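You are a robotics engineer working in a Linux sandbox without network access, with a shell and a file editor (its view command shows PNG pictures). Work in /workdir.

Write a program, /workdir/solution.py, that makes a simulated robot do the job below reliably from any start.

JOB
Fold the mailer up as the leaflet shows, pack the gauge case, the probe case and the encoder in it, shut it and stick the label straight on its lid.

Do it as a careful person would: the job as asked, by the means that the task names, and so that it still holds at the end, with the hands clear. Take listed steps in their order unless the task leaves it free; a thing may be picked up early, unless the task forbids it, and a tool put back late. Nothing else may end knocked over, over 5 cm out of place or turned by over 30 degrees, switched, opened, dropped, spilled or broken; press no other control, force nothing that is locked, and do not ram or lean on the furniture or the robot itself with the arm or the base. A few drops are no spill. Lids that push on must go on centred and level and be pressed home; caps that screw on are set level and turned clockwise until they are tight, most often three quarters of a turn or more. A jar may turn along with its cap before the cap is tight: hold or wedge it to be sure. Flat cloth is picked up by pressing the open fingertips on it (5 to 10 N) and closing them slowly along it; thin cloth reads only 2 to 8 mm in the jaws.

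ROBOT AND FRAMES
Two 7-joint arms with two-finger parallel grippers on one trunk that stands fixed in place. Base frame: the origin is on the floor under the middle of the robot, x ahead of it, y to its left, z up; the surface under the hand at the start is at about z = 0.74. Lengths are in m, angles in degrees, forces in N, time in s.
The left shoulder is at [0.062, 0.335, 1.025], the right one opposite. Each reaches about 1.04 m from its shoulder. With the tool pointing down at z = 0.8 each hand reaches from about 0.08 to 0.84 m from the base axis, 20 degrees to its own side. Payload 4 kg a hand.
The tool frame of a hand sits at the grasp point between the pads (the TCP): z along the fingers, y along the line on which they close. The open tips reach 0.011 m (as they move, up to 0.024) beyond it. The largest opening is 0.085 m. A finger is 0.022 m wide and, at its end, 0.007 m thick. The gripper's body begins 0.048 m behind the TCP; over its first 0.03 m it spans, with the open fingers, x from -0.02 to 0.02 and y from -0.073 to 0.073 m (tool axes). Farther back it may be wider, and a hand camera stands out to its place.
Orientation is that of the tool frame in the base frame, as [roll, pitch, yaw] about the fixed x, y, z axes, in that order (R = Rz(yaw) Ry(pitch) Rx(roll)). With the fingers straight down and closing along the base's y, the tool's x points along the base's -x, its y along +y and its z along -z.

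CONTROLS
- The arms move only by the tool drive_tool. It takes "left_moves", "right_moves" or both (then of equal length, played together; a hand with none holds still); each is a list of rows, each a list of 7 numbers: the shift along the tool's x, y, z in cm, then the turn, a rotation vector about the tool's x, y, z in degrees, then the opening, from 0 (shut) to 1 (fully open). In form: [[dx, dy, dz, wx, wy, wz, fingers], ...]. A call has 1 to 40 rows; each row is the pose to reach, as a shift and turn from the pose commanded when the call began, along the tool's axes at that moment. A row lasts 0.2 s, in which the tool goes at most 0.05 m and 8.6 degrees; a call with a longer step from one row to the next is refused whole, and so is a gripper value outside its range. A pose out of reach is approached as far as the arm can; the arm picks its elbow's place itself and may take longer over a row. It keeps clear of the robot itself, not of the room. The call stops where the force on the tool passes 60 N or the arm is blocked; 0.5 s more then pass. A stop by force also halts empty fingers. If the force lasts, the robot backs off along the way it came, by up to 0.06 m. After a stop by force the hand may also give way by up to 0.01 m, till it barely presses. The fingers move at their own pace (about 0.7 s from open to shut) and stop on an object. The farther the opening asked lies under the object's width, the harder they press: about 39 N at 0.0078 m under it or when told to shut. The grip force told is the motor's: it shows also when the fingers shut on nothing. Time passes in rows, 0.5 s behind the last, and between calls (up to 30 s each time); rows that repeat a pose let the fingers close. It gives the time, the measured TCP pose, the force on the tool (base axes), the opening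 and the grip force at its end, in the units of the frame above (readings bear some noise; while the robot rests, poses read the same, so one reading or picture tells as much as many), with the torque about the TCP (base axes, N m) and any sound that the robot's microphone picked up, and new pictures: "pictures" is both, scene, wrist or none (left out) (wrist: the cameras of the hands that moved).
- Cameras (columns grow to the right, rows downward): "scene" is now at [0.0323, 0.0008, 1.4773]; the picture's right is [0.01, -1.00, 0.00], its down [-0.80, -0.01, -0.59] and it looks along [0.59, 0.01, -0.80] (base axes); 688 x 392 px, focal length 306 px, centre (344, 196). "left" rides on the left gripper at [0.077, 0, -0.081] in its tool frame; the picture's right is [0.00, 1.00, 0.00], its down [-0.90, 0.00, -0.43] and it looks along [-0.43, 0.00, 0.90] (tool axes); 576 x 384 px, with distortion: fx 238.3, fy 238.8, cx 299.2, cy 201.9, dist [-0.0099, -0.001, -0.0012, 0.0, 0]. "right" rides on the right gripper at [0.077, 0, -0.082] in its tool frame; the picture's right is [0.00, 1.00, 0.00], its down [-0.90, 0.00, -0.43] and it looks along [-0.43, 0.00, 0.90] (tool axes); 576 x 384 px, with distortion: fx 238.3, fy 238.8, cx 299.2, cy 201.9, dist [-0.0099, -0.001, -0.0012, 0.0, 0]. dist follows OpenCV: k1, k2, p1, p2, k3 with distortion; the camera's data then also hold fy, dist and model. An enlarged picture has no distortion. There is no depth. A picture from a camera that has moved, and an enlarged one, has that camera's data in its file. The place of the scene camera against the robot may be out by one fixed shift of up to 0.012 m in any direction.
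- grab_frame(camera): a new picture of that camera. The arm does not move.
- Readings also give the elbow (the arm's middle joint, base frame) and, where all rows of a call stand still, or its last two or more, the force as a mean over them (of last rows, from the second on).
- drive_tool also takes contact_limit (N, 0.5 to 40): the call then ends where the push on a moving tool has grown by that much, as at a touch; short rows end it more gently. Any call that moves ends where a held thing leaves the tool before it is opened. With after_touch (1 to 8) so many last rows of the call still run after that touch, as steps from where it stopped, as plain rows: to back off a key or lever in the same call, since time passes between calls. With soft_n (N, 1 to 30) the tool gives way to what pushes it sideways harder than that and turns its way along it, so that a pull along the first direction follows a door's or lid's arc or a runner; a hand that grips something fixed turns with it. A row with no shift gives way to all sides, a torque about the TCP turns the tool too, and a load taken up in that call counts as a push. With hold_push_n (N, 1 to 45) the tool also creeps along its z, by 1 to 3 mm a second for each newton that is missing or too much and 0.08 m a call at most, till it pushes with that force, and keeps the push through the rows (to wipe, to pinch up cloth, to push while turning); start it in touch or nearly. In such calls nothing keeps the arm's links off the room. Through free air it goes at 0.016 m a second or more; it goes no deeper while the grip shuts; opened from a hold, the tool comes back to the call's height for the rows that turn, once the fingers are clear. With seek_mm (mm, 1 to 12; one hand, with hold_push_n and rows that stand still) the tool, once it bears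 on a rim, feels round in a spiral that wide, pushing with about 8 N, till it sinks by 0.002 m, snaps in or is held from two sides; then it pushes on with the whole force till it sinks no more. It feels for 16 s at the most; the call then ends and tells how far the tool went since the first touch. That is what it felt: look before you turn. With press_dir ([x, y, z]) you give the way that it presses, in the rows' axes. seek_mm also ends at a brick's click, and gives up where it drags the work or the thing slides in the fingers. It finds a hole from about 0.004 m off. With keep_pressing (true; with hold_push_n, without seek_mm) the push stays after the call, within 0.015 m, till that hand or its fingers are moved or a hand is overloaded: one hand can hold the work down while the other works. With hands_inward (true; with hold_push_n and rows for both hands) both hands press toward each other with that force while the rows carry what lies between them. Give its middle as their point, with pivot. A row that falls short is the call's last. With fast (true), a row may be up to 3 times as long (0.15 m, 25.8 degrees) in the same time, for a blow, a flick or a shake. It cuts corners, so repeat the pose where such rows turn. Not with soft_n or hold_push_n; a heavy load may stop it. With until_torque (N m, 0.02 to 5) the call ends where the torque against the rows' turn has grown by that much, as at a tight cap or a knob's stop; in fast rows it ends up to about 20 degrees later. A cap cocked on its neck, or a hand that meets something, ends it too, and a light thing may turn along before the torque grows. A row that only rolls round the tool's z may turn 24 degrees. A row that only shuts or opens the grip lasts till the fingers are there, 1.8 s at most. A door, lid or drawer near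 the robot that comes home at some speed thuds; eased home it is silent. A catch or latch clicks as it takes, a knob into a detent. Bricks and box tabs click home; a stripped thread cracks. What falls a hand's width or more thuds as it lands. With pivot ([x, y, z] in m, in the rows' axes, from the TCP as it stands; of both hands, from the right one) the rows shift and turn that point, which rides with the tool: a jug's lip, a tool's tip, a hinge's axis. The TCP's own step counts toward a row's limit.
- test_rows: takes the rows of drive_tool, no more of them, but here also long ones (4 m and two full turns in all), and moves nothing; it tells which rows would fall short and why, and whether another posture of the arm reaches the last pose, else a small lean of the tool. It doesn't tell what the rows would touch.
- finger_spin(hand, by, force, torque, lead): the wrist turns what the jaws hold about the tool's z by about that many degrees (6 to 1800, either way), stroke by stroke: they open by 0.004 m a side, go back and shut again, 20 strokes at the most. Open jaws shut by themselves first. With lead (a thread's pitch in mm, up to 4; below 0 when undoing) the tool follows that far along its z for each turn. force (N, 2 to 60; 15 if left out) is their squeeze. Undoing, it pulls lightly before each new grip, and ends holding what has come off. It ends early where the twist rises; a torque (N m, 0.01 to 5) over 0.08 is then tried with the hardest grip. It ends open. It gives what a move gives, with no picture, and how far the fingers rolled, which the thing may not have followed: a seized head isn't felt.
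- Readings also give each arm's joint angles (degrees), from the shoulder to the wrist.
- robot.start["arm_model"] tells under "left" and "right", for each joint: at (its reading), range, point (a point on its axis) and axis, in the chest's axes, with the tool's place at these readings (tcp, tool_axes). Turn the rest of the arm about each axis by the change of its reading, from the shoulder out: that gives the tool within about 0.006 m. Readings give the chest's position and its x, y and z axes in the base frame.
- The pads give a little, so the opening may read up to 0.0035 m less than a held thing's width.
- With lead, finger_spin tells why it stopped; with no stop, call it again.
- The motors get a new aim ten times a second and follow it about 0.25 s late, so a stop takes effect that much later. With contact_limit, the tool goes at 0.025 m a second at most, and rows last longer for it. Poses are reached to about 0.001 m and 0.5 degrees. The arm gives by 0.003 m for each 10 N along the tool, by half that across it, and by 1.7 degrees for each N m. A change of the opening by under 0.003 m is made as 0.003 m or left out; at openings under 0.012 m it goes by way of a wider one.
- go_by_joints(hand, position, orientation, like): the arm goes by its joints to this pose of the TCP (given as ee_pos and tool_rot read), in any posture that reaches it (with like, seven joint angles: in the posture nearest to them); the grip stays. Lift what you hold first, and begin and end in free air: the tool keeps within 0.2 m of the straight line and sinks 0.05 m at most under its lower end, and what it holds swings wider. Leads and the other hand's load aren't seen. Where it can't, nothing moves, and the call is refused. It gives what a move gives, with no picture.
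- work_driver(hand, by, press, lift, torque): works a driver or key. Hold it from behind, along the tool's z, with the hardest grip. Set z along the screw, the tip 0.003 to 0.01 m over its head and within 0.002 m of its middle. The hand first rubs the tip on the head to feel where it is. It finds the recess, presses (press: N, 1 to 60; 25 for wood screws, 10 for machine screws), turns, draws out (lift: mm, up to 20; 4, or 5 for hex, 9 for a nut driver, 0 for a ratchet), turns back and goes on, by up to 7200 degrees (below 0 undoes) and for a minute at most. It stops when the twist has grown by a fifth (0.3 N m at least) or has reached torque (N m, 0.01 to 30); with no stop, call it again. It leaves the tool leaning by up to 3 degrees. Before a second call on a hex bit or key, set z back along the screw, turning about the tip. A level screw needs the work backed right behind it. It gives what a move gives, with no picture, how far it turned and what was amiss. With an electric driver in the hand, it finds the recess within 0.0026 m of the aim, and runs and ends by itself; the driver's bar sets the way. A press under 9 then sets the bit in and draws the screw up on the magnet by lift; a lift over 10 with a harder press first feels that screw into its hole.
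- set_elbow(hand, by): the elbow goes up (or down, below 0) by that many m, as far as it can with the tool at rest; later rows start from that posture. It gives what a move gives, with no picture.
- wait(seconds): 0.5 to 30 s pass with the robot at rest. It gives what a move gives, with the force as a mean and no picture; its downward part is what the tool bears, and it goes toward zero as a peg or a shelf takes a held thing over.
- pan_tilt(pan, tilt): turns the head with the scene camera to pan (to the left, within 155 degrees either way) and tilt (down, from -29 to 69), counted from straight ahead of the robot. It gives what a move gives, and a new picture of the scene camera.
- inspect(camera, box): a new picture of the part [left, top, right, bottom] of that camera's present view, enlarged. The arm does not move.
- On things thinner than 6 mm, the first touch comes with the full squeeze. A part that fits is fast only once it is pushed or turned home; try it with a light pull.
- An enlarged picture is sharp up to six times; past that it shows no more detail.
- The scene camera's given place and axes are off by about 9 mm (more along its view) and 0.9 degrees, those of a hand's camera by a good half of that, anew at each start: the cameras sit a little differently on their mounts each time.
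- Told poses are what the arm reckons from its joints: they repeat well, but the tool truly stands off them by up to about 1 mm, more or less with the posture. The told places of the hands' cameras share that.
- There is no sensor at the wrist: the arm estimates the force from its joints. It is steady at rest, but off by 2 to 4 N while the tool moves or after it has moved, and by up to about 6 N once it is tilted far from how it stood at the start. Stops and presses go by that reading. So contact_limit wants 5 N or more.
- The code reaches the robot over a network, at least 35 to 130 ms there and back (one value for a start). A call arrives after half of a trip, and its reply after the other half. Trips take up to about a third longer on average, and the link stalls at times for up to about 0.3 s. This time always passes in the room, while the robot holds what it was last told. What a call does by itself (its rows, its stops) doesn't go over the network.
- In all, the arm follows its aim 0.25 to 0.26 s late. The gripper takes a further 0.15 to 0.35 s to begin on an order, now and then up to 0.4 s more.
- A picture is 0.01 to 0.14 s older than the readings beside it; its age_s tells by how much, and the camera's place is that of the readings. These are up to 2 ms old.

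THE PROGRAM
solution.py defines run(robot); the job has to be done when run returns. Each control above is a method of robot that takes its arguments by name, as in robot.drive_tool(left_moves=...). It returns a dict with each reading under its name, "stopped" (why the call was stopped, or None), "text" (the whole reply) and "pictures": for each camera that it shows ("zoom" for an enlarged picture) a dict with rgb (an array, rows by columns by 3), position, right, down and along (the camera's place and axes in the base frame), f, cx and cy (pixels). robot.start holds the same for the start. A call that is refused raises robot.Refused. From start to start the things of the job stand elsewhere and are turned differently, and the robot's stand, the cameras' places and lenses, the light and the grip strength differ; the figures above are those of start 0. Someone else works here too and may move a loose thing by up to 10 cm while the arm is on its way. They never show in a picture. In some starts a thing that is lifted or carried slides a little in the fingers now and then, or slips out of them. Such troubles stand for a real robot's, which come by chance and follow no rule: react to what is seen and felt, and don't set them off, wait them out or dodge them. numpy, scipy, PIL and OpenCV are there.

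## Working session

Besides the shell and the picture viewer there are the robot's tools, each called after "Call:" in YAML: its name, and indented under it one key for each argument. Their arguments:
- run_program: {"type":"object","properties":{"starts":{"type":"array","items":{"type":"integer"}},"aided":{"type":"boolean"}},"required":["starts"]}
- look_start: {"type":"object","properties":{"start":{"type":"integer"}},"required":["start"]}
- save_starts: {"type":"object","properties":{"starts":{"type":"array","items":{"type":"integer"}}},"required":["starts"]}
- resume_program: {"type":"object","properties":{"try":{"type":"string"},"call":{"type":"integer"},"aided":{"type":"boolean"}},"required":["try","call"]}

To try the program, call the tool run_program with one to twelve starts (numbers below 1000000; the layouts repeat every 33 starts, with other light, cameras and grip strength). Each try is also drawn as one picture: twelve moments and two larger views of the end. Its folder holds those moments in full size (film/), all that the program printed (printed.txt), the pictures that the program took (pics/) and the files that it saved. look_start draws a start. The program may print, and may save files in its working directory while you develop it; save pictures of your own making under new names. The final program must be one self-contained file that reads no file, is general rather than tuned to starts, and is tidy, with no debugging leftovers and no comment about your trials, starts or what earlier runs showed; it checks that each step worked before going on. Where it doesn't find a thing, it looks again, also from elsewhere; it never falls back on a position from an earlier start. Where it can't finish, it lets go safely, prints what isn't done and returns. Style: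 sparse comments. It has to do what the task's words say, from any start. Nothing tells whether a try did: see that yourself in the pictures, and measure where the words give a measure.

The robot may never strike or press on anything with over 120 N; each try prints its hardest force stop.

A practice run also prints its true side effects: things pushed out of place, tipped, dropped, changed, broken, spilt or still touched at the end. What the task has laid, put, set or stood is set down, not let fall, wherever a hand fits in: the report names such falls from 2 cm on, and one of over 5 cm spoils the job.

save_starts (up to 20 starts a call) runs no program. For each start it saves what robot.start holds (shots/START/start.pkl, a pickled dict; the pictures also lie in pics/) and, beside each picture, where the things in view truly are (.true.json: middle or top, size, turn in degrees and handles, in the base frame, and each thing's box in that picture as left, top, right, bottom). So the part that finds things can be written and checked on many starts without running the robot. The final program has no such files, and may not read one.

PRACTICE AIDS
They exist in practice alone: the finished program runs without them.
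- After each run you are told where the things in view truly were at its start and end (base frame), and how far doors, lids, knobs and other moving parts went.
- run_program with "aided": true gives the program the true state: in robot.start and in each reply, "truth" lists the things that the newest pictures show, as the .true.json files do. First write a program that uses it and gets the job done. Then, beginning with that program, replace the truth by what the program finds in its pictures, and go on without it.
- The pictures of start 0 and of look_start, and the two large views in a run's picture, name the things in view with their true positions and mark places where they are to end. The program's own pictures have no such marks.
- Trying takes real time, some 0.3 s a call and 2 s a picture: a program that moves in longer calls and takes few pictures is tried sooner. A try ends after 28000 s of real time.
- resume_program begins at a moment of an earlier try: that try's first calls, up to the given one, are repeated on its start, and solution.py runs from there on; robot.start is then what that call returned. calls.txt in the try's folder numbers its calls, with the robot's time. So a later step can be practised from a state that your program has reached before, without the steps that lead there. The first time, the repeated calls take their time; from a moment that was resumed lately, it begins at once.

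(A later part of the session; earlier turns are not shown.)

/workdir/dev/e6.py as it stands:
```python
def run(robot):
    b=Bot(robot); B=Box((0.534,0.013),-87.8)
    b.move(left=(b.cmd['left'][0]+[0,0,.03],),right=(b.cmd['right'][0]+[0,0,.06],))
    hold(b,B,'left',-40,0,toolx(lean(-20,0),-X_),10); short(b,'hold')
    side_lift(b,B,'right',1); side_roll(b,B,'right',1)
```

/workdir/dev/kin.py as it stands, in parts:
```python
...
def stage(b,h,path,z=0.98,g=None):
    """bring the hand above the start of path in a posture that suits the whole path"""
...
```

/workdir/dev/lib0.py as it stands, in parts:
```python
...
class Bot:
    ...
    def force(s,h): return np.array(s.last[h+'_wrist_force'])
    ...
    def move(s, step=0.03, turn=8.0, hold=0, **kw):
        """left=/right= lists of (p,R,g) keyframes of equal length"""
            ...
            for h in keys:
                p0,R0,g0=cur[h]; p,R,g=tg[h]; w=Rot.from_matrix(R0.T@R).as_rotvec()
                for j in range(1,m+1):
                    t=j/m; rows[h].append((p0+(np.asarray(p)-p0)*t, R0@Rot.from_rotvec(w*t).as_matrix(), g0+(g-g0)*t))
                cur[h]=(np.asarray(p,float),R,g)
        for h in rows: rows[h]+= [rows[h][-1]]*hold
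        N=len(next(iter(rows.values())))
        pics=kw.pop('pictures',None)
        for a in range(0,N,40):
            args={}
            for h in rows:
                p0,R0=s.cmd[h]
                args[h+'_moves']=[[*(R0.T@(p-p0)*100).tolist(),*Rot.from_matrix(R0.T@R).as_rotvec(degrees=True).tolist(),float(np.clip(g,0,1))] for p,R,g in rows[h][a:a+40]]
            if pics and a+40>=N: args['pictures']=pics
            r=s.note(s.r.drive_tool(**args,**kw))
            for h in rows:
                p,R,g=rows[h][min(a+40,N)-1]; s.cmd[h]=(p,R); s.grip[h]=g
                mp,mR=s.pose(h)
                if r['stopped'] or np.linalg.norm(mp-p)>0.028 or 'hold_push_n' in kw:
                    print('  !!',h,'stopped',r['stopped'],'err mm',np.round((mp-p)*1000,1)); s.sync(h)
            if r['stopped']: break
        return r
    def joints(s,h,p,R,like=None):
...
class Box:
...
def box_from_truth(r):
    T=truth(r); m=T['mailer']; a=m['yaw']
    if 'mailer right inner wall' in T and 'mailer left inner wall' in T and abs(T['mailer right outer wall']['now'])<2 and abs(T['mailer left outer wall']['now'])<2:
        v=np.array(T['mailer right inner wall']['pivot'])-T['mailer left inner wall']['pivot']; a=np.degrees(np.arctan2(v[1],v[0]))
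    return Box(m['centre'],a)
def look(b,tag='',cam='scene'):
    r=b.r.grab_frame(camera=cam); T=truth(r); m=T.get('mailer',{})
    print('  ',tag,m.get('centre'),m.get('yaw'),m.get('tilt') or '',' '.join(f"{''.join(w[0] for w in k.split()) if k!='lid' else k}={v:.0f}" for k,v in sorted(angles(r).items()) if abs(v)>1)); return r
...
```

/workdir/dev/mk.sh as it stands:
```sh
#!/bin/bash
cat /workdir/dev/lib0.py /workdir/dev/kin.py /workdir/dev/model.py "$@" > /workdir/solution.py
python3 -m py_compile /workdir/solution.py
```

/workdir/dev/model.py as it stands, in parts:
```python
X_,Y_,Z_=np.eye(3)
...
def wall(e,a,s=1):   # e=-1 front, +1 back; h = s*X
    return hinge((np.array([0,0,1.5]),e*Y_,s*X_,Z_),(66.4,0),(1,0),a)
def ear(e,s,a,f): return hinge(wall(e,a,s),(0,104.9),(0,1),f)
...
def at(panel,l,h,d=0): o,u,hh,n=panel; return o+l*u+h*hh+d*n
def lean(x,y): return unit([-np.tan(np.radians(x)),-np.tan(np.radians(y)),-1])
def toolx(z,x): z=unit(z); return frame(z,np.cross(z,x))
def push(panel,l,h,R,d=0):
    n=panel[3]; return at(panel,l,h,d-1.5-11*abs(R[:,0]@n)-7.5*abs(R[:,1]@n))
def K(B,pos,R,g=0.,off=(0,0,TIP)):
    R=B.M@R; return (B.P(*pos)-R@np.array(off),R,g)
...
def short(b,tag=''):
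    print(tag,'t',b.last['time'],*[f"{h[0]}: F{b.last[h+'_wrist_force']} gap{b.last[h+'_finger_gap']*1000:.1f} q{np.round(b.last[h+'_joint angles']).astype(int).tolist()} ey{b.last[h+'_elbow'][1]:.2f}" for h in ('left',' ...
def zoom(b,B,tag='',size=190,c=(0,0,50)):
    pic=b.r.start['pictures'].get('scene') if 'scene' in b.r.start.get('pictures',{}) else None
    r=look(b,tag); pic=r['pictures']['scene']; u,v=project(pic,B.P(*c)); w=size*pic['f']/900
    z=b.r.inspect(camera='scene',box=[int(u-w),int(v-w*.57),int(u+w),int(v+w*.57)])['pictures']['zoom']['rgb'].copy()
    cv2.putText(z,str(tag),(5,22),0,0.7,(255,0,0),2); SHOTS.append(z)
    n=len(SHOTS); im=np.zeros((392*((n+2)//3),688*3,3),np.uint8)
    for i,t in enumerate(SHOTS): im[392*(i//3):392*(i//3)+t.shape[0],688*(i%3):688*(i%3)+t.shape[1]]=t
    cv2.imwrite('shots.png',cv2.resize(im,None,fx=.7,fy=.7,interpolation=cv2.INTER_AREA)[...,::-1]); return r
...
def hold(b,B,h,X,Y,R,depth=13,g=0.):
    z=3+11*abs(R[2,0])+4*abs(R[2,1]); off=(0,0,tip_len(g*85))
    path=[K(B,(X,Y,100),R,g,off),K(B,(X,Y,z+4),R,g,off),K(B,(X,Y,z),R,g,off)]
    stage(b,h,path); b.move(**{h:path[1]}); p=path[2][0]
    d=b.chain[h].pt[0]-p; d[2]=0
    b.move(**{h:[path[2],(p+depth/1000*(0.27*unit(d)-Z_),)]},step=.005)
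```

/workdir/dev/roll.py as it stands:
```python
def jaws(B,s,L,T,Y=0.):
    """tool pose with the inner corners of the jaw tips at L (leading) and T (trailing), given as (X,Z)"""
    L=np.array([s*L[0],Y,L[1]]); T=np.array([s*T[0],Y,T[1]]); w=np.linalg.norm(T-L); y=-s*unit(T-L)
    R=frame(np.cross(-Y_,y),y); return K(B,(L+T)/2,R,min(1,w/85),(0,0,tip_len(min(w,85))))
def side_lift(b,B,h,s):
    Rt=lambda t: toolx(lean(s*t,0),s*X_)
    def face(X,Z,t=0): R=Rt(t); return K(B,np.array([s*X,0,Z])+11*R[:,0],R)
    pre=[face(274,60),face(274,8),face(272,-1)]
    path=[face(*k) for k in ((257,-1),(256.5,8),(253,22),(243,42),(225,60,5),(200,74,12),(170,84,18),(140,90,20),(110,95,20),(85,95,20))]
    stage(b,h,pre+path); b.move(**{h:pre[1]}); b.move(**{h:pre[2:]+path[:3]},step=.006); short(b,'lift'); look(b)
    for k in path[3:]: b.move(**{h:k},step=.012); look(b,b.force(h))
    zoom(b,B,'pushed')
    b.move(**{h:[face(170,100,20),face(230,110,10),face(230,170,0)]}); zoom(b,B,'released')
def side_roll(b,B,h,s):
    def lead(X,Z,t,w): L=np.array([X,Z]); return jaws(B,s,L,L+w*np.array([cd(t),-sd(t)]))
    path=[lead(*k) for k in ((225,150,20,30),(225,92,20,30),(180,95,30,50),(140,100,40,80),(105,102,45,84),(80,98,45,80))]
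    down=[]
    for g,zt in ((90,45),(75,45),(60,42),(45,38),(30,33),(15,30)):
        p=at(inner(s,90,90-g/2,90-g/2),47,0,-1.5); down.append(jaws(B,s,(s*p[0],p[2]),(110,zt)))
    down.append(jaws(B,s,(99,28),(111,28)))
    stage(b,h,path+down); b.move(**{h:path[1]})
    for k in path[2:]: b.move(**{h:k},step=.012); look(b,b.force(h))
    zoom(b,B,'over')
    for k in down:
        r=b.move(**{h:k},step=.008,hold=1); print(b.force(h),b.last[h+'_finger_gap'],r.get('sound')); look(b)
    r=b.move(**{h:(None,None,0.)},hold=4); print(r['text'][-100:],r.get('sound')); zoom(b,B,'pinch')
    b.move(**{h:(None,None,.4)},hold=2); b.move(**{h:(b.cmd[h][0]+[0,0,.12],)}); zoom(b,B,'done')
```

Call:
run_program:
  starts: [9]
  aided: true

```text
start 9: the program ran to its end; ended at 92 s after 74 calls; force stops 0; side effects: pk mailer is still touched; pk mailer right inner is still touched; picture: runs/014_start9/film.png
truly, at the start (base frame, m): mailer middle [0.535, 0.012, 0.741], turned -88.0 degrees; gauge case middle [0.569, 0.414, 0.748], turned -107.0 degrees; mailer inside top [0.539, 0.012, 0.743], turned -88.0 degrees; probe case middle [0.703, 0.259, 0.748], turned -161.0 degrees; encoder middle [0.857, 0.192, 0.748], turned 159.0 degrees; label middle [0.756, -0.344, 0.815], turned -51.0 degrees; mailer right front ear middle [0.438, -0.128, 0.741], turned to -0.0 degrees (shut 90.0, open 0.0); mailer left front ear middle [0.427, 0.142, 0.741], turned to -0.0 degrees (shut 90.0, open 0.0); mailer right wall top middle [0.543, -0.175, 0.741], turned to 0.0 degrees (shut 90.0, open 0.0); mailer right outer wall middle [0.541, -0.134, 0.741], turned to -0.0 degrees (shut 90.0, open 0.0); mailer right inner wall middle [0.545, -0.215, 0.741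], turned to 0.0 degrees (shut 90.0, open 0.0); mailer left wall top middle [0.527, 0.198, 0.741], turned to 0.0 degrees (shut 90.0, open 0.0); mailer left inner wall middle [0.525, 0.239, 0.741], turned to 0.0 degrees (shut 90.0, open 0.0); mailer left outer wall middle [0.529, 0.157, 0.741], turned to -0.0 degrees (shut 90.0, open 0.0); mailer front wall middle [0.431, 0.007, 0.741], turned to 0.0 degrees (shut 90.0, open 0.0); mailer right back ear middle [0.643, -0.119, 0.741], turned to 0.0 degrees (shut 90.0, open 0.0)
truly, at the end (base frame, m): mailer middle [0.536, 0.012, 0.741], turned -88.0 degrees; gauge case middle [0.569, 0.414, 0.748], turned -107.0 degrees; mailer inside top [0.54, 0.012, 0.743], turned -88.0 degrees; probe case middle [0.703, 0.259, 0.748], turned -161.0 degrees; encoder middle [0.857, 0.192, 0.748], turned 159.0 degrees; label middle [0.756, -0.344, 0.815], turned -51.0 degrees; mailer right outer wall middle [0.542, -0.134, 0.742], turned to 0.1 degrees (shut 90.0, open 0.0); mailer right inner wall middle [0.544, -0.176, 0.779], turned to 84.8 degrees (shut 90.0, open 0.0); mailer right wall top middle [0.544, -0.174, 0.742], turned to 7.6 degrees (shut 90.0, open 0.0); mailer right front ear middle [0.439, -0.127, 0.742], turned to 0.0 degrees (shut 90.0, open 0.0); mailer right back ear middle [0.644, -0.118, 0.742], turned to 0.1 degrees (shut 90.0, open 0.0); mailer front wall middle [0.432, 0.008, 0.742], turned to 0.0 degrees (shut 90.0, open 0.0); mailer back wall middle [0.64, 0.017, 0.741], turned to 0.0 degrees (shut 90.0, open 0.0); mailer left outer wall middle [0.529, 0.158, 0.742], turned to 0.7 degrees (shut 90.0, open 0.0); mailer left front ear middle [0.427, 0.143, 0.742], turned to 0.0 degrees (shut 90.0, open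 0.0); mailer left back ear middle [0.632, 0.152, 0.742], turned to 0.1 degrees (shut 90.0, open 0.0)
truly, parts that move: mailer right front ear turns from 90 (shut) to 0 (open) degrees: -0 at the start, -0 to -0 on the way, 0 at the end; mailer left front ear turns from 90 (shut) to 0 (open) degrees: -0 at the start, -0 to -0 on the way, 0 at the end; mailer right wall top turns from 90 (shut) to 0 (open) degrees: 0 at the start, 0 to 22.1 on the way, 7.6 at the end; mailer right outer wall turns from 90 (shut) to 0 (open) degrees: -0 at the start, -0.1 to 14.1 on the way, 0.1 at the end; mailer right inner wall turns from 90 (shut) to 0 (open) degrees: 0 at the start, 0 to 154.5 on the way, 84.8 at the end; mailer left wall top turns from 90 (shut) to 0 (open) degrees: 0 at the start, -0.8 to 10.8 on the way, -0.8 at the end; mailer left inner wall turns from 90 (shut) to 0 (open) degrees: 0 at the start, -0.7 to 10.9 on the way, -0.7 at the end; mailer left outer wall turns from 90 (shut) to 0 (open) degrees: -0 at the start, -0 to 1.8 on the way, 0.7 at the end
0.35 
  stage right best 0.00 now 33.91 [[-6, 29, -20, 82, 10, 71, -103], [15, 48, -14, 89, 15, 44, -123]]
lift t 37.8 l: F[-3.0, 0.9, 16.1] gap0.0 q[8, 49, -18, 96, -11, 29, -102] ey0.29 r: F[0.6, -10.0, 5.0] gap0.0 q[-1, 46, -15, 96, 18, 40, -111] ey-0.34 
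   [-0.6 -7.7 -1.6] [0.535, 0.013, 0.741] -88.0  riw=1 row=2 rwt=1
   [-0.1 -7.3 -0.4] [0.535, 0.013, 0.741] -88.0  riw=7 row=2 rwt=7
   [ 0.2 -7.3  0.6] [0.535, 0.013, 0.741] -88.0  riw=17 rwt=16
   [ -0.7 -10.6   7.4] [0.535, 0.014, 0.741] -88.0  riw=39 rwt=14
   [ 0.6 -2.4  0.1] [0.535, 0.014, 0.741] -88.0  riw=47 row=10 rwt=15
   [ 1.4 -4.6 -0.3] [0.535, 0.014, 0.741] -88.0  riw=64 row=12 rwt=16
   [ 0.  -3.9  0. ] [0.535, 0.014, 0.741] -88.0  riw=84 row=14 rwt=16
   [-0.4 -3.3  0.7] [0.535, 0.014, 0.741] -88.0  riw=107 row=11 rwt=15
   [-0.3 -2.1  1.1] [0.535, 0.014, 0.741] -88.0  riw=125 row=5 rwt=13
   [-0.1 -2.8  1.6] [0.535, 0.014, 0.741] -88.0  riw=140 row=2 rwt=13
   [-0.1 -2.3  2.3] [0.535, 0.014, 0.741] -88.0  riw=154 rwt=12
   [ 0.8 -0.4  4. ] [0.535, 0.014, 0.741] -88.0  riw=154 rwt=22
   released [0.535, 0.014, 0.741] -88.0  riw=85 rwt=8
  stage left best 0.02 now 0.90 [[8, 24, 6, 88, -3, 68, -94], [6, 41, -15, 97, -32, 38, -84]]
  stage right best 0.00 now 0.01 [[3, 32, -20, 83, -15, 60, -100], [2, 51, -21, 95, -16, 32, -89]]
hold t 69.0 l: F[1.4, -3.0, 1.5] gap0.0 q[8, 36, 6, 101, -5, 43, -91] ey0.30 r: F[-3.3, -1.5, 18.1] gap0.0 q[-3, 53, -30, 95, -1, 30, -101] ey-0.35 
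lift t 71.6 l: F[0.4, 9.8, 3.5] gap0.0 q[10, 43, 7, 102, -6, 35, -92] ey0.28 r: F[-3.5, -2.8, 18.3] gap0.0 q[-3, 53, -30, 95, -1, 30, -101] ey-0.35 
   [ 0.   9.8 -0.2] [0.535, 0.012, 0.741] -88.0  low=2 riw=85 rwt=8
   [ 0.1  8.6 -0.8] [0.535, 0.012, 0.741] -88.0  liw=5 lwt=5 riw=85 rwt=8
   [0.1 5.7 0.6] [0.535, 0.012, 0.741] -88.0  liw=11 lwt=11 riw=85 rwt=8
   [ 0.5 -1.7  0.1] [0.535, 0.012, 0.741] -88.0  riw=85 rwt=8
   [ 0.4 -1.1 -0.8] [0.536, 0.012, 0.741] -88.0  riw=85 rwt=8
   [ 0.8 -0.4  0. ] [0.536, 0.012, 0.741] -88.0  riw=85 rwt=8
   [ 0.7 -1.6  0.5] [0.536, 0.012, 0.741] -88.0  riw=85 rwt=8
   [-1.6  0.3 -1.1] [0.536, 0.012, 0.741] -88.0  riw=85 rwt=8
   [-0.3 -0.5  0. ] [0.536, 0.012, 0.741] -88.0  riw=85 rwt=8
   [-0.7  0.9 -2.1] [0.536, 0.012, 0.741] -88.0  riw=85 rwt=8
   [-0.2  0.7 -0.7] [0.536, 0.012, 0.741] -88.0  riw=85 rwt=8
   [-0.9  0.7 -1.4] [0.536, 0.012, 0.741] -88.0  riw=85 rwt=8
   [-0.8  0.9 -0.6] [0.536, 0.012, 0.741] -88.0  riw=85 rwt=8
   end [0.536, 0.012, 0.741] -88.0  riw=85 rwt=8
```

```bash
cd /workdir; head -22 runs/014_start9/printed.txt
```

```text
  stage left best 0.00 now 29.21 [[8, 31, -18, 83, -10, 59, -111], [8, 49, -18, 96, -10, 30, -103]]
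hold t 19.4 l: F[-2.9, 0.9, 16.0] gap0.0 q[8, 49, -18, 96, -10, 29, -102] ey0.29 r: F[0.2, -0.7, 0.0] gap85.1 q[-7, 19, -44, 87, 13, 80, 143] ey-0.35 
  stage right best 0.00 now 33.91 [[-6, 29, -20, 82, 10, 71, -103], [15, 48, -14, 89, 15, 44, -123]]
lift t 37.8 l: F[-3.0, 0.9, 16.1] gap0.0 q[8, 49, -18, 96, -11, 29, -102] ey0.29 r: F[0.6, -10.0, 5.0] gap0.0 q[-1, 46, -15, 96, 18, 40, -111] ey-0.34 
   [-0.6 -7.7 -1.6] [0.535, 0.013, 0.741] -88.0  riw=1 row=2 rwt=1
   [-0.1 -7.3 -0.4] [0.535, 0.013, 0.741] -88.0  riw=7 row=2 rwt=7
   [ 0.2 -7.3  0.6] [0.535, 0.013, 0.741] -88.0  riw=17 rwt=16
   [ -0.7 -10.6   7.4] [0.535, 0.014, 0.741] -88.0  riw=39 rwt=14
   [ 0.6 -2.4  0.1] [0.535, 0.014, 0.741] -88.0  riw=47 row=10 rwt=15
   [ 1.4 -4.6 -0.3] [0.535, 0.014, 0.741] -88.0  riw=64 row=12 rwt=16
   [ 0.  -3.9  0. ] [0.535, 0.014, 0.741] -88.0  riw=84 row=14 rwt=16
   [-0.4 -3.3  0.7] [0.535, 0.014, 0.741] -88.0  riw=107 row=11 rwt=15
   [-0.3 -2.1  1.1] [0.535, 0.014, 0.741] -88.0  riw=125 row=5 rwt=13
   [-0.1 -2.8  1.6] [0.535, 0.014, 0.741] -88.0  riw=140 row=2 rwt=13
   [-0.1 -2.3  2.3] [0.535, 0.014, 0.741] -88.0  riw=154 rwt=12
   [ 0.8 -0.4  4. ] [0.535, 0.014, 0.741] -88.0  riw=154 rwt=22
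   released [0.535, 0.014, 0.741] -88.0  riw=85 rwt=8
  stage left best 0.02 now 0.90 [[8, 24, 6, 88, -3, 68, -94], [6, 41, -15, 97, -32, 38, -84]]
  stage right best 0.00 now 0.01 [[3, 32, -20, 83, -15, 60, -100], [2, 51, -21, 95, -16, 32, -89]]
hold t 69.0 l: F[1.4, -3.0, 1.5] gap0.0 q[8, 36, 6, 101, -5, 43, -91] ey0.30 r: F[-3.3, -1.5, 18.1] gap0.0 q[-3, 53, -30, 95, -1, 30, -101] ey-0.35 
lift t 71.6 l: F[0.4, 9.8, 3.5] gap0.0 q[10, 43, 7, 102, -6, 35, -92] ey0.28 r: F[-3.5, -2.8, 18.3] gap0.0 q[-3, 53, -30, 95, -1, 30, -101] ey-0.35 
   [ 0.   9.8 -0.2] [0.535, 0.012, 0.741] -88.0  low=2 riw=85 rwt=8
```

```bash
cd /workdir
python3 - <<'EOF'
s=open('/workdir/dev/roll.py').read()
a=s.index("    down=[]"); b=s.index("    stage(b,h,path+down)")
s=s[:a]+"    down=[jaws(B,s,L,T) for L,T in (((69,85),(111,52)),((71,75),(110,52)),((75,66),(110,52)),((83,56),(110,52)),((90,49),(110,49)),((95,46),(110,46)),((99,45),(110,45)))]\n"+s[b:]
s=s.replace("for k in path[3:]: b.move(**{h:k},step=.012); look(b,b.force(h))\n    zoom(b,B,'pushed')","b.move(**{h:path[3:]},step=.012); look(b)")
s=s.replace("zoom(b,B,'released')","look(b)")
s=s.replace("for k in path[2:]: b.move(**{h:k},step=.012); look(b,b.force(h))\n    zoom(b,B,'over')","b.move(**{h:path[2:]},step=.012); look(b)")
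s=s.replace("print(b.force(h),b.last[h+'_finger_gap'],r.get('sound')); look(b)","zoom(b,B,(b.force(h).tolist(),b.last[h+'_finger_gap'],r.get('sound')),size=120,c=(80,0,50))")
s=s.replace("print(r['text'][-100:],r.get('sound'))","print(r['text'][:300],r.get('sound'))")
open('/workdir/dev/roll.py','w').write(s)
s=open('/workdir/dev/lib0.py').read()
s=s.replace("""        for a in range(0,N,40):
            args={}""","""        a=-40
        while (a:=a+40)<N:
            args={}""")
s=s.replace("""            if r['stopped']: break
""","""            if r['stopped'] and 'left the tool' in r['stopped']:
                import re; a+=int(re.search(r'row (\\d+)',r['stopped']).group(1))-41; a=max(a,-40); continue
            if r['stopped']: break
""")
open('/workdir/dev/lib0.py','w').write(s)
EOF
dev/mk.sh dev/roll.py dev/e6.py
```

```text
(no output)
```

Call:
resume_program:
  try: "011_start9"
  call: 45
  aided: true

```text
start 9: the program ran to its end; ended at 138 s after 48 calls; force stops 0; side effects: pk mailer is still touched; picture: runs/015_start9/film.png
truly, at the start (base frame, m): mailer middle [0.535, 0.012, 0.741], turned -88.0 degrees; gauge case middle [0.569, 0.414, 0.748], turned -107.0 degrees; mailer inside top [0.539, 0.012, 0.743], turned -88.0 degrees; probe case middle [0.703, 0.259, 0.748], turned -161.0 degrees; encoder middle [0.857, 0.192, 0.748], turned 159.0 degrees; label middle [0.756, -0.344, 0.815], turned -51.0 degrees; mailer right front ear middle [0.438, -0.128, 0.741], turned to -0.0 degrees (shut 90.0, open 0.0); mailer left front ear middle [0.427, 0.142, 0.741], turned to -0.0 degrees (shut 90.0, open 0.0); mailer right wall top middle [0.543, -0.175, 0.741], turned to 0.0 degrees (shut 90.0, open 0.0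); mailer right outer wall middle [0.541, -0.134, 0.741], turned to -0.0 degrees (shut 90.0, open 0.0); mailer right inner wall middle [0.545, -0.215, 0.741], turned to 0.0 degrees (shut 90.0, open 0.0); mailer left wall top middle [0.527, 0.198, 0.741], turned to 0.0 degrees (shut 90.0, open 0.0); mailer left inner wall middle [0.525, 0.239, 0.741], turned to 0.0 degrees (shut 90.0, open 0.0); mailer left outer wall middle [0.529, 0.157, 0.741], turned to -0.0 degrees (shut 90.0, open 0.0); mailer front wall middle [0.431, 0.007, 0.741], turned to 0.0 degrees (shut 90.0, open 0.0); mailer right back ear middle [0.643, -0.119, 0.741], turned to 0.0 degrees (shut 90.0, open 0.0)
truly, at the end (base frame, m): mailer middle [0.536, 0.012, 0.741], turned -88.0 degrees; gauge case middle [0.569, 0.414, 0.748], turned -107.0 degrees; mailer inside top [0.54, 0.012, 0.743], turned -88.0 degrees; probe case middle [0.703, 0.259, 0.748], turned -161.0 degrees; encoder middle [0.857, 0.192, 0.748], turned 159.0 degrees; label middle [0.756, -0.344, 0.815], turned -51.0 degrees; mailer front wall middle [0.46, 0.009, 0.778], turned to 76.5 degrees (shut 90.0, open 0.0); mailer left outer wall middle [0.53, 0.158, 0.742], turned to 0.3 degrees (shut 90.0, open 0.0); mailer right inner wall middle [0.541, -0.131, 0.837], turned to 67.5 degrees (shut 90.0, open 0.0); mailer left front ear middle [0.446, 0.142, 0.774], turned to -19.6 degrees (shut 90.0, open 0.0); mailer back wall middle [0.64, 0.016, 0.741], turned to 0.0 degrees (shut 90.0, open 0.0); mailer left back ear middle [0.633, 0.151, 0.742], turned to 0.1 degrees (shut 90.0, open 0.0); mailer right wall top middle [0.542, -0.147, 0.802], turned to 1.4 degrees (shut 90.0, open 0.0); mailer left wall top middle [0.528,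 0.199, 0.742], turned to -0.1 degrees (shut 90.0, open 0.0); mailer right front ear middle [0.494, -0.096, 0.784], turned to 88.1 degrees (shut 90.0, open 0.0); mailer right outer wall middle [0.541, -0.12, 0.77], turned to 49.8 degrees (shut 90.0, open 0.0)
truly, parts that move: mailer right front ear turns from 90 (shut) to 0 (open) degrees: -0 at the start, -0 to 96.2 on the way, 88.1 at the end; mailer left front ear turns from 90 (shut) to 0 (open) degrees: -0 at the start, -19.6 to -0 on the way, -19.6 at the end; mailer right wall top turns from 90 (shut) to 0 (open) degrees: 0 at the start, -2.3 to 14.4 on the way, 1.4 at the end; mailer right outer wall turns from 90 (shut) to 0 (open) degrees: -0 at the start, -0 to 90.5 on the way, 49.8 at the end; mailer right inner wall turns from 90 (shut) to 0 (open) degrees: 0 at the start, 0 to 119.7 on the way, 67.5 at the end; mailer left wall top turns from 90 (shut) to 0 (open) degrees: 0 at the start, -0.1 to 0 on the way, -0.1 at the end; mailer left inner wall turns from 90 (shut) to 0 (open) degrees: 0 at the start, 0 to 0 on the way, -0 at the end; mailer left outer wall turns from 90 (shut) to 0 (open) degrees: -0 at the start, -0 to 0.4 on the way, 0.3 at the end
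  stage left best 0.00 now 0.00 [[8, 31, -18, 83, -10, 59, -110], [8, 49, -18, 96, -10, 30, -103]]
hold t 72.4 l: F[-7.9, 2.5, 42.1] gap0.0 q[9, 48, -17, 96, -13, 29, -100] ey0.29 r: F[0.1, 0.2, -0.5] gap0.0 q[-20, 36, -54, 96, 19, 56, 146] ey-0.42 
  stage right best 0.00 now 28.14 [[-1, 28, -12, 82, 6, 70, -100], [1, 42, -23, 92, -6, 44, -102]]
lift t 91.8 l: F[-7.3, 2.2, 41.7] gap0.0 q[9, 48, -16, 96, -13, 29, -100] ey0.29 r: F[-0.2, -10.7, 0.0] gap0.0 q[4, 43, -8, 96, 9, 41, -105] ey-0.32 
    [0.535, 0.012, 0.741] -88.0  fw=73 lfe=-15 rfe=96 riw=8 rwt=8
    [0.535, 0.012, 0.741] -88.0  fw=73 lfe=-16 rfe=96 riw=89 row=63 rwt=12
    [0.535, 0.012, 0.741] -88.0  fw=74 lfe=-16 rfe=96 riw=46 rwt=1
  stage right best 0.10 now 8.24 [[-37, 47, -71, 84, 27, 71, 152], [3, 53, -43, 85, 40, 58, 126]]
    [0.535, 0.012, 0.741] -88.0  fw=74 lfe=-16 rfe=96 riw=81 row=71 rwt=8
   ([-1.6, -1.3, 0.1], 0.054, None) [0.535, 0.012, 0.741] -88.0  fw=74 lfe=-16 rfe=96 riw=80 row=89 rwt=7
   ([-1.0, -1.1, 2.7], 0.0452, None) [0.535, 0.012, 0.741] -88.0  fw=74 lfe=-16 rfe=96 riw=92 row=90 rwt=9
   ([-0.4, -0.4, 5.0], 0.0392, None) [0.535, 0.012, 0.741] -88.0  fw=74 lfe=-16 rfe=94 riw=104 row=90 rwt=5
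   ([-4.8, 0.7, 16.2], 0.0328, None) [0.535, 0.012, 0.741] -88.0  fw=74 lfe=-16 rfe=90 riw=120 row=90 rwt=-2
   ([-6.0, 0.5, 21.6], 0.0295, None) [0.535, 0.012, 0.741] -88.0  fw=75 lfe=-17 rfe=90 riw=115 row=90 rwt=12
   ([-6.4, 2.3, 27.0], 0.0288, None) [0.535, 0.012, 0.741] -88.0  fw=75 lfe=-18 rfe=90 riw=115 row=90 rwt=13
   ([-6.4, 4.6, 28.5], 0.0281, None) [0.535, 0.012, 0.741] -88.0  fw=76 lfe=-18 rfe=90 riw=115 row=90 rwt=13
time: 133.5
left_ee_pos: [0.5317, 0.0616, 0.7683]
left_tool_rot: [179.2, 20.1, 91.8]
left_wrist_force: [-5.4, 0.9, 40.4]
left_mean force: [-5.47, 1.0, 40.37]
left_moment: [0.29, 0.08, 0.3]
left_finger_gap: 0.0
left_grip_force: 29.6
left_joint angles: [8.7, 48.6, -16.5, 96.5, -12.9, 28.8, -100.0]
lef None
   pinch [0.535, 0.012, 0.741] -88.0  fw=76 lfe=-19 rfe=90 riw=116 row=90 rwt=14
   done [0.536, 0.012, 0.741] -88.0  fw=76 lfe=-20 rfe=88 riw=68 row=50 rwt=1
```

View /workdir/runs/015_start9/shots.png

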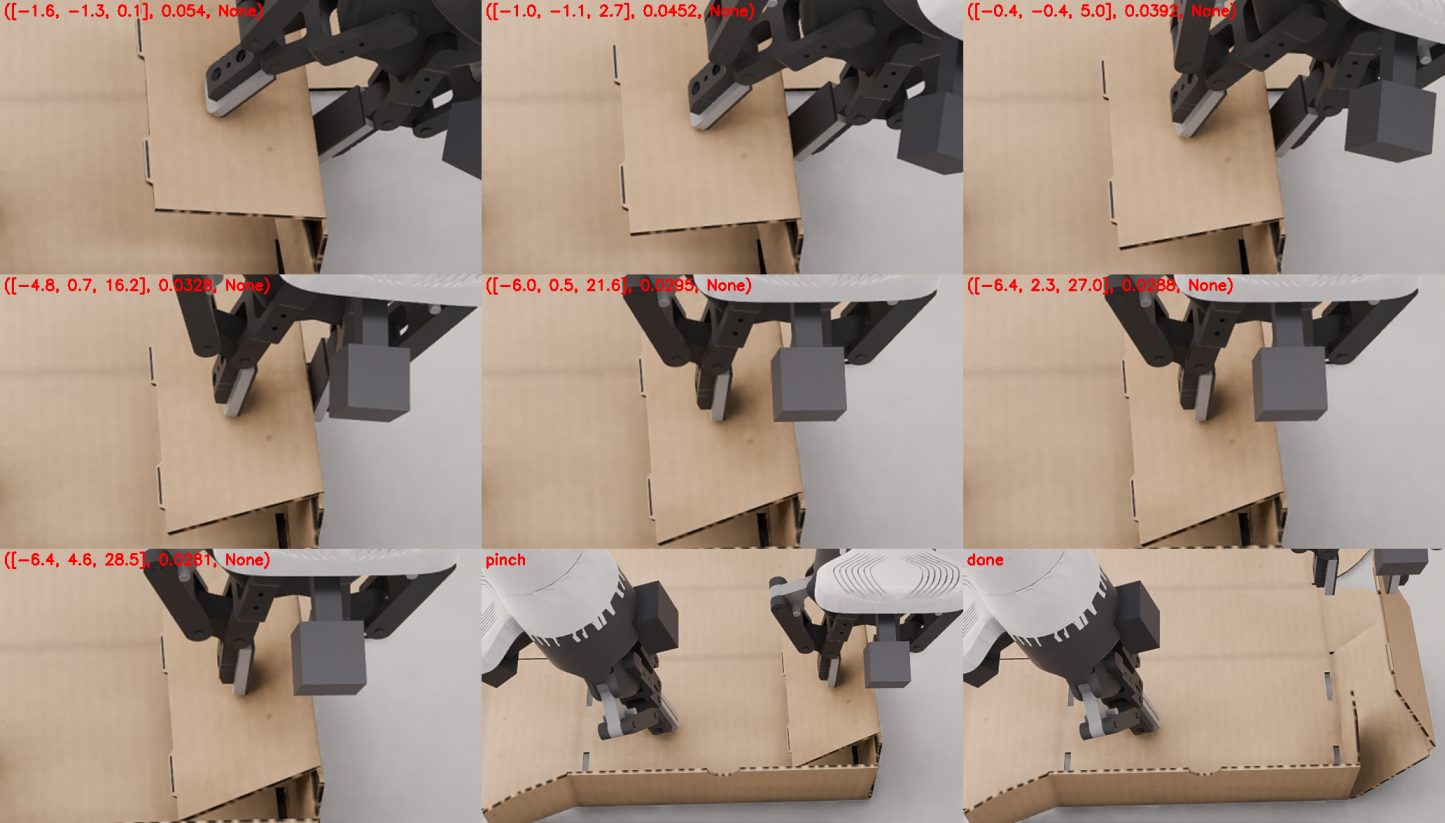

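```bash
cd /workdir
cat > dev/e8.py <<'EOF'
def run(robot):
    b=Bot(robot); B=box_from_truth(robot.start)
    RL=toolx(lean(-25,15),-X_); V=toolx(-Z_,-Y_)
    hold(b,B,'left',-30,48,RL,15); look(b)
    pre=[K(B,(30,-165,60),V),K(B,(30,-160,-1),V)]
    path=[K(B,at(wall(-1,a),75-7,30)+[0,-11,-2.5-max(0,a-35)*.4],V) for a in (0,5,10,20,30,40,50,60)]
    RT=lambda a: toolx(lean(np.interp(a,[50,120],[0,20]),np.interp(a,[50,80,120],[0,-12,0])),-Y_)
    path+=[K(B,push(wall(-1,a),62,30,RT(a)),RT(a)) for a in range(80,121,10)]
    stage(b,'right',pre+path); b.move(right=pre[1]); short(b,'hold')
    for k in path[:8]: b.move(right=k,step=0.008); look(b,b.force('right'))
    b.move(right=path[8:],step=0.012,hold=1); short(b,'120'); look(b)
    b.move(right=[K(B,push(wall(-1,a),62,30,RT(a)),RT(a)) for a in (135,150,165)],step=0.012,hold=1)
    for a in (170,175,180):
        b.move(right=K(B,push(wall(-1,a),62,30,RT(a)),RT(a)),step=0.012,hold=1); look(b,b.force('right'))
    b.move(right=[K(B,push(wall(-1,a),62,30,RT(a)),RT(a)) for a in range(160,59,-20)]+[K(B,(30,-120,110),V)]); zoom(b,B,'front up')
    a=84
    RE=toolx(lean(15,0),-Y_)
    b.move(right=[K(B,push(ear(-1,1,a,-70),48,110,RE),RE),K(B,push(ear(-1,1,a,-70),48,25,RE),RE)])
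    b.move(right=[K(B,push(ear(-1,1,a-np.interp(x,[90,180],[0,10]),x),48,25,RE),RE) for x in range(-55,171,15)],step=.015,hold=1); look(b,b.force('right'))
    b.move(right=[K(B,push(ear(-1,1,a,x),48,25,RE),RE) for x in range(150,49,-20)],hold=1); look(b,'back')
    b.move(right=K(B,push(ear(-1,1,a,50),48,110,RE),RE)); zoom(b,B,'ear')
    b.move(right=[K(B,(30,-110,110),V),K(B,(30,-110,55),V),K(B,push(wall(-1,93),58,30,V),V),K(B,(30,-110,55),V),K(B,(30,-110,150),V)]); look(b,'nudged')
    b.move(left=(b.cmd['left'][0]+[0,0,.03],))
    hold(b,B,'left',-40,0,toolx(lean(-20,0),-X_),13); short(b,'hold')
    side_lift(b,B,'right',1); side_roll(b,B,'right',1)
EOF
sed -i 's/zoom(b,B,(b.force(h).tolist(),b.last\[h+._finger_gap.\],r.get(.sound.)),size=120,c=(80,0,50))/look(b,(b.force(h).tolist(),b.last[h+"_finger_gap"],r.get("sound")))/; s/print(r\[.text.\]\[:300\],r.get(.sound.))/print(r.get("sound"),b.force(h),b.last[h+"_finger_gap"])/' dev/roll.py
dev/mk.sh dev/roll.py dev/e8.py
```

```text
(no output)
```

Call:
run_program:
  starts: [9]
  aided: true

```text
start 9: the program ran to its end; ended at 125 s after 87 calls; force stops 0; side effects: pk mailer is still touched; picture: runs/016_start9/film.png
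truly, at the start (base frame, m): mailer middle [0.535, 0.012, 0.741], turned -88.0 degrees; gauge case middle [0.569, 0.414, 0.748], turned -107.0 degrees; mailer inside top [0.539, 0.012, 0.743], turned -88.0 degrees; probe case middle [0.703, 0.259, 0.748], turned -161.0 degrees; encoder middle [0.857, 0.192, 0.748], turned 159.0 degrees; label middle [0.756, -0.344, 0.815], turned -51.0 degrees; mailer right front ear middle [0.438, -0.128, 0.741], turned to -0.0 degrees (shut 90.0, open 0.0); mailer left front ear middle [0.427, 0.142, 0.741], turned to -0.0 degrees (shut 90.0, open 0.0); mailer right wall top middle [0.543, -0.175, 0.741], turned to 0.0 degrees (shut 90.0, open 0.0); mailer right outer wall middle [0.541, -0.134, 0.741], turned to -0.0 degrees (shut 90.0, open 0.0); mailer right inner wall middle [0.545, -0.215, 0.741], turned to 0.0 degrees (shut 90.0, open 0.0); mailer left wall top middle [0.527, 0.198, 0.741], turned to 0.0 degrees (shut 90.0, open 0.0); mailer left inner wall middle [0.525, 0.239, 0.741], turned to 0.0 degrees (shut 90.0, open 0.0); mailer left outer wall middle [0.529, 0.157, 0.741], turned to -0.0 degrees (shut 90.0, open 0.0); mailer front wall middle [0.431, 0.007, 0.741], turned to 0.0 degrees (shut 90.0, open 0.0); mailer right back ear middle [0.643, -0.119, 0.741], turned to 0.0 degrees (shut 90.0, open 0.0)
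truly, at the end (base frame, m): mailer middle [0.536, 0.013, 0.741], turned -88.0 degrees; gauge case middle [0.569, 0.414, 0.748], turned -107.0 degrees; mailer inside top [0.54, 0.014, 0.743], turned -88.0 degrees; probe case middle [0.703, 0.259, 0.748], turned -161.0 degrees; encoder middle [0.857, 0.192, 0.748], turned 159.0 degrees; label middle [0.756, -0.344, 0.815], turned -51.0 degrees; mailer front wall middle [0.468, 0.011, 0.779], turned to 86.8 degrees (shut 90.0, open 0.0); mailer left outer wall middle [0.53, 0.159, 0.742], turned to 0.0 degrees (shut 90.0, open 0.0); mailer back wall middle [0.64, 0.018, 0.741], turned to 0.0 degrees (shut 90.0, open 0.0); mailer left front ear middle [0.445, 0.139, 0.777], turned to -35.0 degrees (shut 90.0, open 0.0); mailer left back ear middle [0.633, 0.153, 0.742], turned to 0.0 degrees (shut 90.0, open 0.0); mailer left wall top middle [0.529, 0.2, 0.742], turned to -0.0 degrees (shut 90.0, open 0.0); mailer right front ear middle [0.502, -0.093, 0.779], turned to 89.5 degrees (shut 90.0, open 0.0); mailer left inner wall middle [0.527, 0.24, 0.742], turned to -0.0 degrees (shut 90.0, open 0.0); mailer right outer wall middle [0.542, -0.132, 0.741], turned to 0.0 degrees (shut 90.0, open 0.0); mailer right wall top middle [0.544, -0.173, 0.742], turned to 0.3 degrees (shut 90.0, open 0.0)
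truly, parts that move: mailer right front ear turns from 90 (shut) to 0 (open) degrees: -0 at the start, -78.8 to 172 on the way, 89.5 at the end; mailer left front ear turns from 90 (shut) to 0 (open) degrees: -0 at the start, -78.8 to -0 on the way, -35 at the end; mailer right wall top turns from 90 (shut) to 0 (open) degrees: 0 at the start, 0 to 6.2 on the way, 0.3 at the end; mailer right outer wall turns from 90 (shut) to 0 (open) degrees: -0 at the start, -0 to 2.3 on the way, 0 at the end; mailer right inner wall turns from 90 (shut) to 0 (open) degrees: 0 at the start, 0 to 28.3 on the way, 28.2 at the end; mailer left wall top turns from 90 (shut) to 0 (open) degrees: 0 at the start, 0 to 0 on the way, -0 at the end; mailer left inner wall turns from 90 (shut) to 0 (open) degrees: 0 at the start, 0 to 0 on the way, -0 at the end; mailer left outer wall turns from 90 (shut) to 0 (open) degrees: -0 at the start, -0 to 0.6 on the way, 0 at the end
, 0.742] -86.0  fw=32
   [-9.6 -2.8  1.9] [0.542, 0.012, 0.741] -86.0  fw=41
   [-7.4 -1.2  2.1] [0.542, 0.012, 0.741] -86.0  fw=53
120 t 33.7 l: F[4.4, 1.5, 18.4] gap0.0 q[6, 61, -16, 68, -16, 58, -101] ey0.30 r: F[-6.6, -0.4, 0.1] gap0.0 q[-5, 51, -49, 98, 30, 38, 131] ey-0.37 
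    [0.542, 0.012, 0.742] -86.0  fw=111
   [-9.9 -2.1 13.2] [0.542, 0.012, 0.741] -86.0  fw=161 lfe=-75 rfe=-75
   [-14.1  -5.5  22.6] [0.542, 0.012, 0.741] -86.0  fw=162 lfe=-79 rfe=-79
   [-17.8  -9.2  34.2] [0.542, 0.012, 0.741] -86.0  fw=162 lfe=-79 rfe=-79
   front up [0.542, 0.012, 0.741] -86.0  fw=90 lfe=-40 rfe=-40
   [ 6.  -1.5  1.5] [0.538, 0.013, 0.742] -88.0  fw=82 lfe=-35 rfe=172
   back [0.538, 0.013, 0.741] -88.0  fw=82 rfe=90
   ear [0.538, 0.013, 0.741] -88.0  fw=82 rfe=90
   nudged [0.538, 0.013, 0.741] -88.0  fw=87 lfe=-35 rfe=90
  stage left best 0.00 now 0.00 [[8, 31, -18, 83, -10, 59, -111], [8, 49, -18, 96, -10, 30, -103]]
hold t 62.3 l: F[-2.0, 1.1, 21.0] gap0.0 q[9, 48, -16, 96, -13, 29, -100] ey0.29 r: F[-0.3, 0.1, -0.4] gap0.0 q[14, 37, -42, 91, 27, 63, 119] ey-0.28 
  stage right best 0.00 now 30.27 [[-1, 28, -12, 82, 6, 70, -99], [1, 42, -23, 92, -6, 44, -102]]
lift t 81.2 l: F[-1.7, 0.9, 20.6] gap0.0 q[9, 48, -16, 96, -13, 29, -100] ey0.29 r: F[-1.1, -7.5, -0.9] gap0.0 q[3, 43, -9, 96, 10, 42, -105] ey-0.32 
    [0.536, 0.014, 0.741] -88.0  fw=87 lfe=-35 rfe=90 riw=6 row=2 rwt=6
    [0.536, 0.014, 0.741] -88.0  fw=87 lfe=-35 rfe=90 riw=28
    [0.536, 0.014, 0.741] -88.0  fw=87 lfe=-35 rfe=90 riw=28
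  stage right best 0.11 now 8.03 [[-38, 50, -75, 83, 31, 72, 149], [1, 55, -48, 85, 44, 60, 124]]
    [0.536, 0.014, 0.741] -88.0  fw=87 lfe=-35 rfe=90 riw=28
   ([-1.7, -1.2, -0.4], 0.0536, None) [0.536, 0.014, 0.741] -88.0  fw=87 lfe=-35 rfe=90 riw=28
   ([-0.9, -0.9, -0.6], 0.0455, None) [0.536, 0.014, 0.741] -88.0  fw=87 lfe=-35 rfe=90 riw=28
   ([-1.1, -0.8, 0.0], 0.0376, None) [0.536, 0.013, 0.741] -88.0  fw=87 lfe=-35 rfe=90 riw=28
   ([-0.9, -0.1, -0.3], 0.0275, None) [0.536, 0.013, 0.741] -88.0  fw=87 lfe=-35 rfe=90 riw=28
   ([0.4, -0.1, 0.6], 0.0203, None) [0.536, 0.013, 0.741] -88.0  fw=87 lfe=-35 rfe=90 riw=28
   ([-0.6, -0.7, -0.1], 0.0157, None) [0.536, 0.013, 0.741] -88.0  fw=87 lfe=-35 rfe=90 riw=28
   ([0.1, 0.2, 0.8], 0.0104, None) [0.536, 0.013, 0.741] -88.0  fw=87 lfe=-35 rfe=90 riw=28
None [ 2.7 -0.3  2.9] 0.0032
   pinch [0.536, 0.013, 0.741] -88.0  fw=87 lfe=-35 rfe=90 riw=28
   done [0.536, 0.013, 0.741] -88.0  fw=87 lfe=-35 rfe=90
```

```bash
cd /workdir; head -24 runs/016_start9/printed.txt | cut -c1-170
```

```text
  stage left best 0.00 now 36.16 [[6, 48, -19, 55, -14, 83, -113], [5, 62, -18, 67, -13, 59, -103]]
    [0.535, 0.012, 0.741] -88.0  
  stage right best 0.02 now 0.03 [[22, 24, -33, 93, 14, 67, 125], [-1, 48, -42, 98, 20, 36, 139]]
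hold t 22.9 l: F[-1.6, 0.8, 22.0] gap0.0 q[6, 61, -16, 68, -16, 58, -101] ey0.30 r: F[-1.2, 0.8, 0.7] gap0.0 q[24, 46, -30, 107, 37, 38, 106] ey-0.21 
   [-8.6 -1.   3.4] [0.536, 0.011, 0.741] -87.0  
   [-5.9 -1.8 -2. ] [0.536, 0.011, 0.741] -87.0  fw=3
   [-6.9 -2.6 -2.1] [0.536, 0.011, 0.742] -87.0  fw=8
   [-8.9 -3.1 -2.2] [0.537, 0.011, 0.744] -87.0 2 bw=2 fw=11
   [-10.3  -3.6  -1.4] [0.539, 0.011, 0.746] -86.0 4 bw=4 fw=14
   [-8.3 -4.  -0.1] [0.541, 0.011, 0.742] -86.0  fw=32
   [-9.6 -2.8  1.9] [0.542, 0.012, 0.741] -86.0  fw=41
   [-7.4 -1.2  2.1] [0.542, 0.012, 0.741] -86.0  fw=53
120 t 33.7 l: F[4.4, 1.5, 18.4] gap0.0 q[6, 61, -16, 68, -16, 58, -101] ey0.30 r: F[-6.6, -0.4, 0.1] gap0.0 q[-5, 51, -49, 98, 30, 38, 131] ey-0.37 
    [0.542, 0.012, 0.742] -86.0  fw=111
   [-9.9 -2.1 13.2] [0.542, 0.012, 0.741] -86.0  fw=161 lfe=-75 rfe=-75
   [-14.1  -5.5  22.6] [0.542, 0.012, 0.741] -86.0  fw=162 lfe=-79 rfe=-79
   [-17.8  -9.2  34.2] [0.542, 0.012, 0.741] -86.0  fw=162 lfe=-79 rfe=-79
   front up [0.542, 0.012, 0.741] -86.0  fw=90 lfe=-40 rfe=-40
   [ 6.  -1.5  1.5] [0.538, 0.013, 0.742] -88.0  fw=82 lfe=-35 rfe=172
   back [0.538, 0.013, 0.741] -88.0  fw=82 rfe=90
   ear [0.538, 0.013, 0.741] -88.0  fw=82 rfe=90
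   nudged [0.538, 0.013, 0.741] -88.0  fw=87 lfe=-35 rfe=90
  stage left best 0.00 now 0.00 [[8, 31, -18, 83, -10, 59, -111], [8, 49, -18, 96, -10, 30, -103]]
hold t 62.3 l: F[-2.0, 1.1, 21.0] gap0.0 q[9, 48, -16, 96, -13, 29, -100] ey0.29 r: F[-0.3, 0.1, -0.4] gap0.0 q[14, 37, -42, 91, 27, 63, 119] ey-0.28 
```

```bash
cd /workdir; grep -n "" runs/016_start9/calls.txt | sed -n 50,66p | cut -c1-120
python3 - <<'EOF'
s=open('/workdir/dev/roll.py').read()
s=s.replace("((257,-1),(256.5,8),(253,22),(243,42),(225,60,5),(200,74,12),(170,84,18),(140,90,20),(110,95,20),(85,95,20))","((256,-1),(255,10),(251,24),(241,41,3),(226,44,15),(205,48,20),(180,68,20),(150,80,20),(115,90,20),(85,95,20))")
s=s.replace("b.move(**{h:path[3:]},step=.012); look(b)","for k in path[3:]: b.move(**{h:k},step=.010); look(b,b.force(h))")
open('/workdir/dev/roll.py','w').write(s)
EOF
cat > dev/e6.py <<'EOF'
def run(robot):
    b=Bot(robot); B=Box((0.536,0.014),-88)
    b.move(left=(b.cmd['left'][0]+[0,0,.03],),right=(b.cmd['right'][0]+[0,0,.02],))
    hold(b,B,'left',-40,0,toolx(lean(-20,0),-X_),15); short(b,'hold')
    side_lift(b,B,'right',1); side_roll(b,B,'right',1)
EOF
dev/mk.sh dev/roll.py dev/e6.py
```

```text
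50:50 62.3 s drive_tool
51:51 63.5 s drive_tool
52:52 75.3 s go_by_joints
53:53 77.7 s drive_tool
54:54 78.6 s drive_tool
55:55 81.2 s drive_tool
56:56 81.3 s grab_frame
57:57 85.7 s drive_tool
58:58 85.8 s grab_frame
59:59 88.7 s drive_tool
60:60 88.8 s grab_frame
61:61 89.9 s drive_tool
62:62 103.5 s go_by_joints
63:63 105.4 s drive_tool
64:64 106.4 s drive_tool
65:65 110.0 s drive_tool
66:66 110.0 s grab_frame
```

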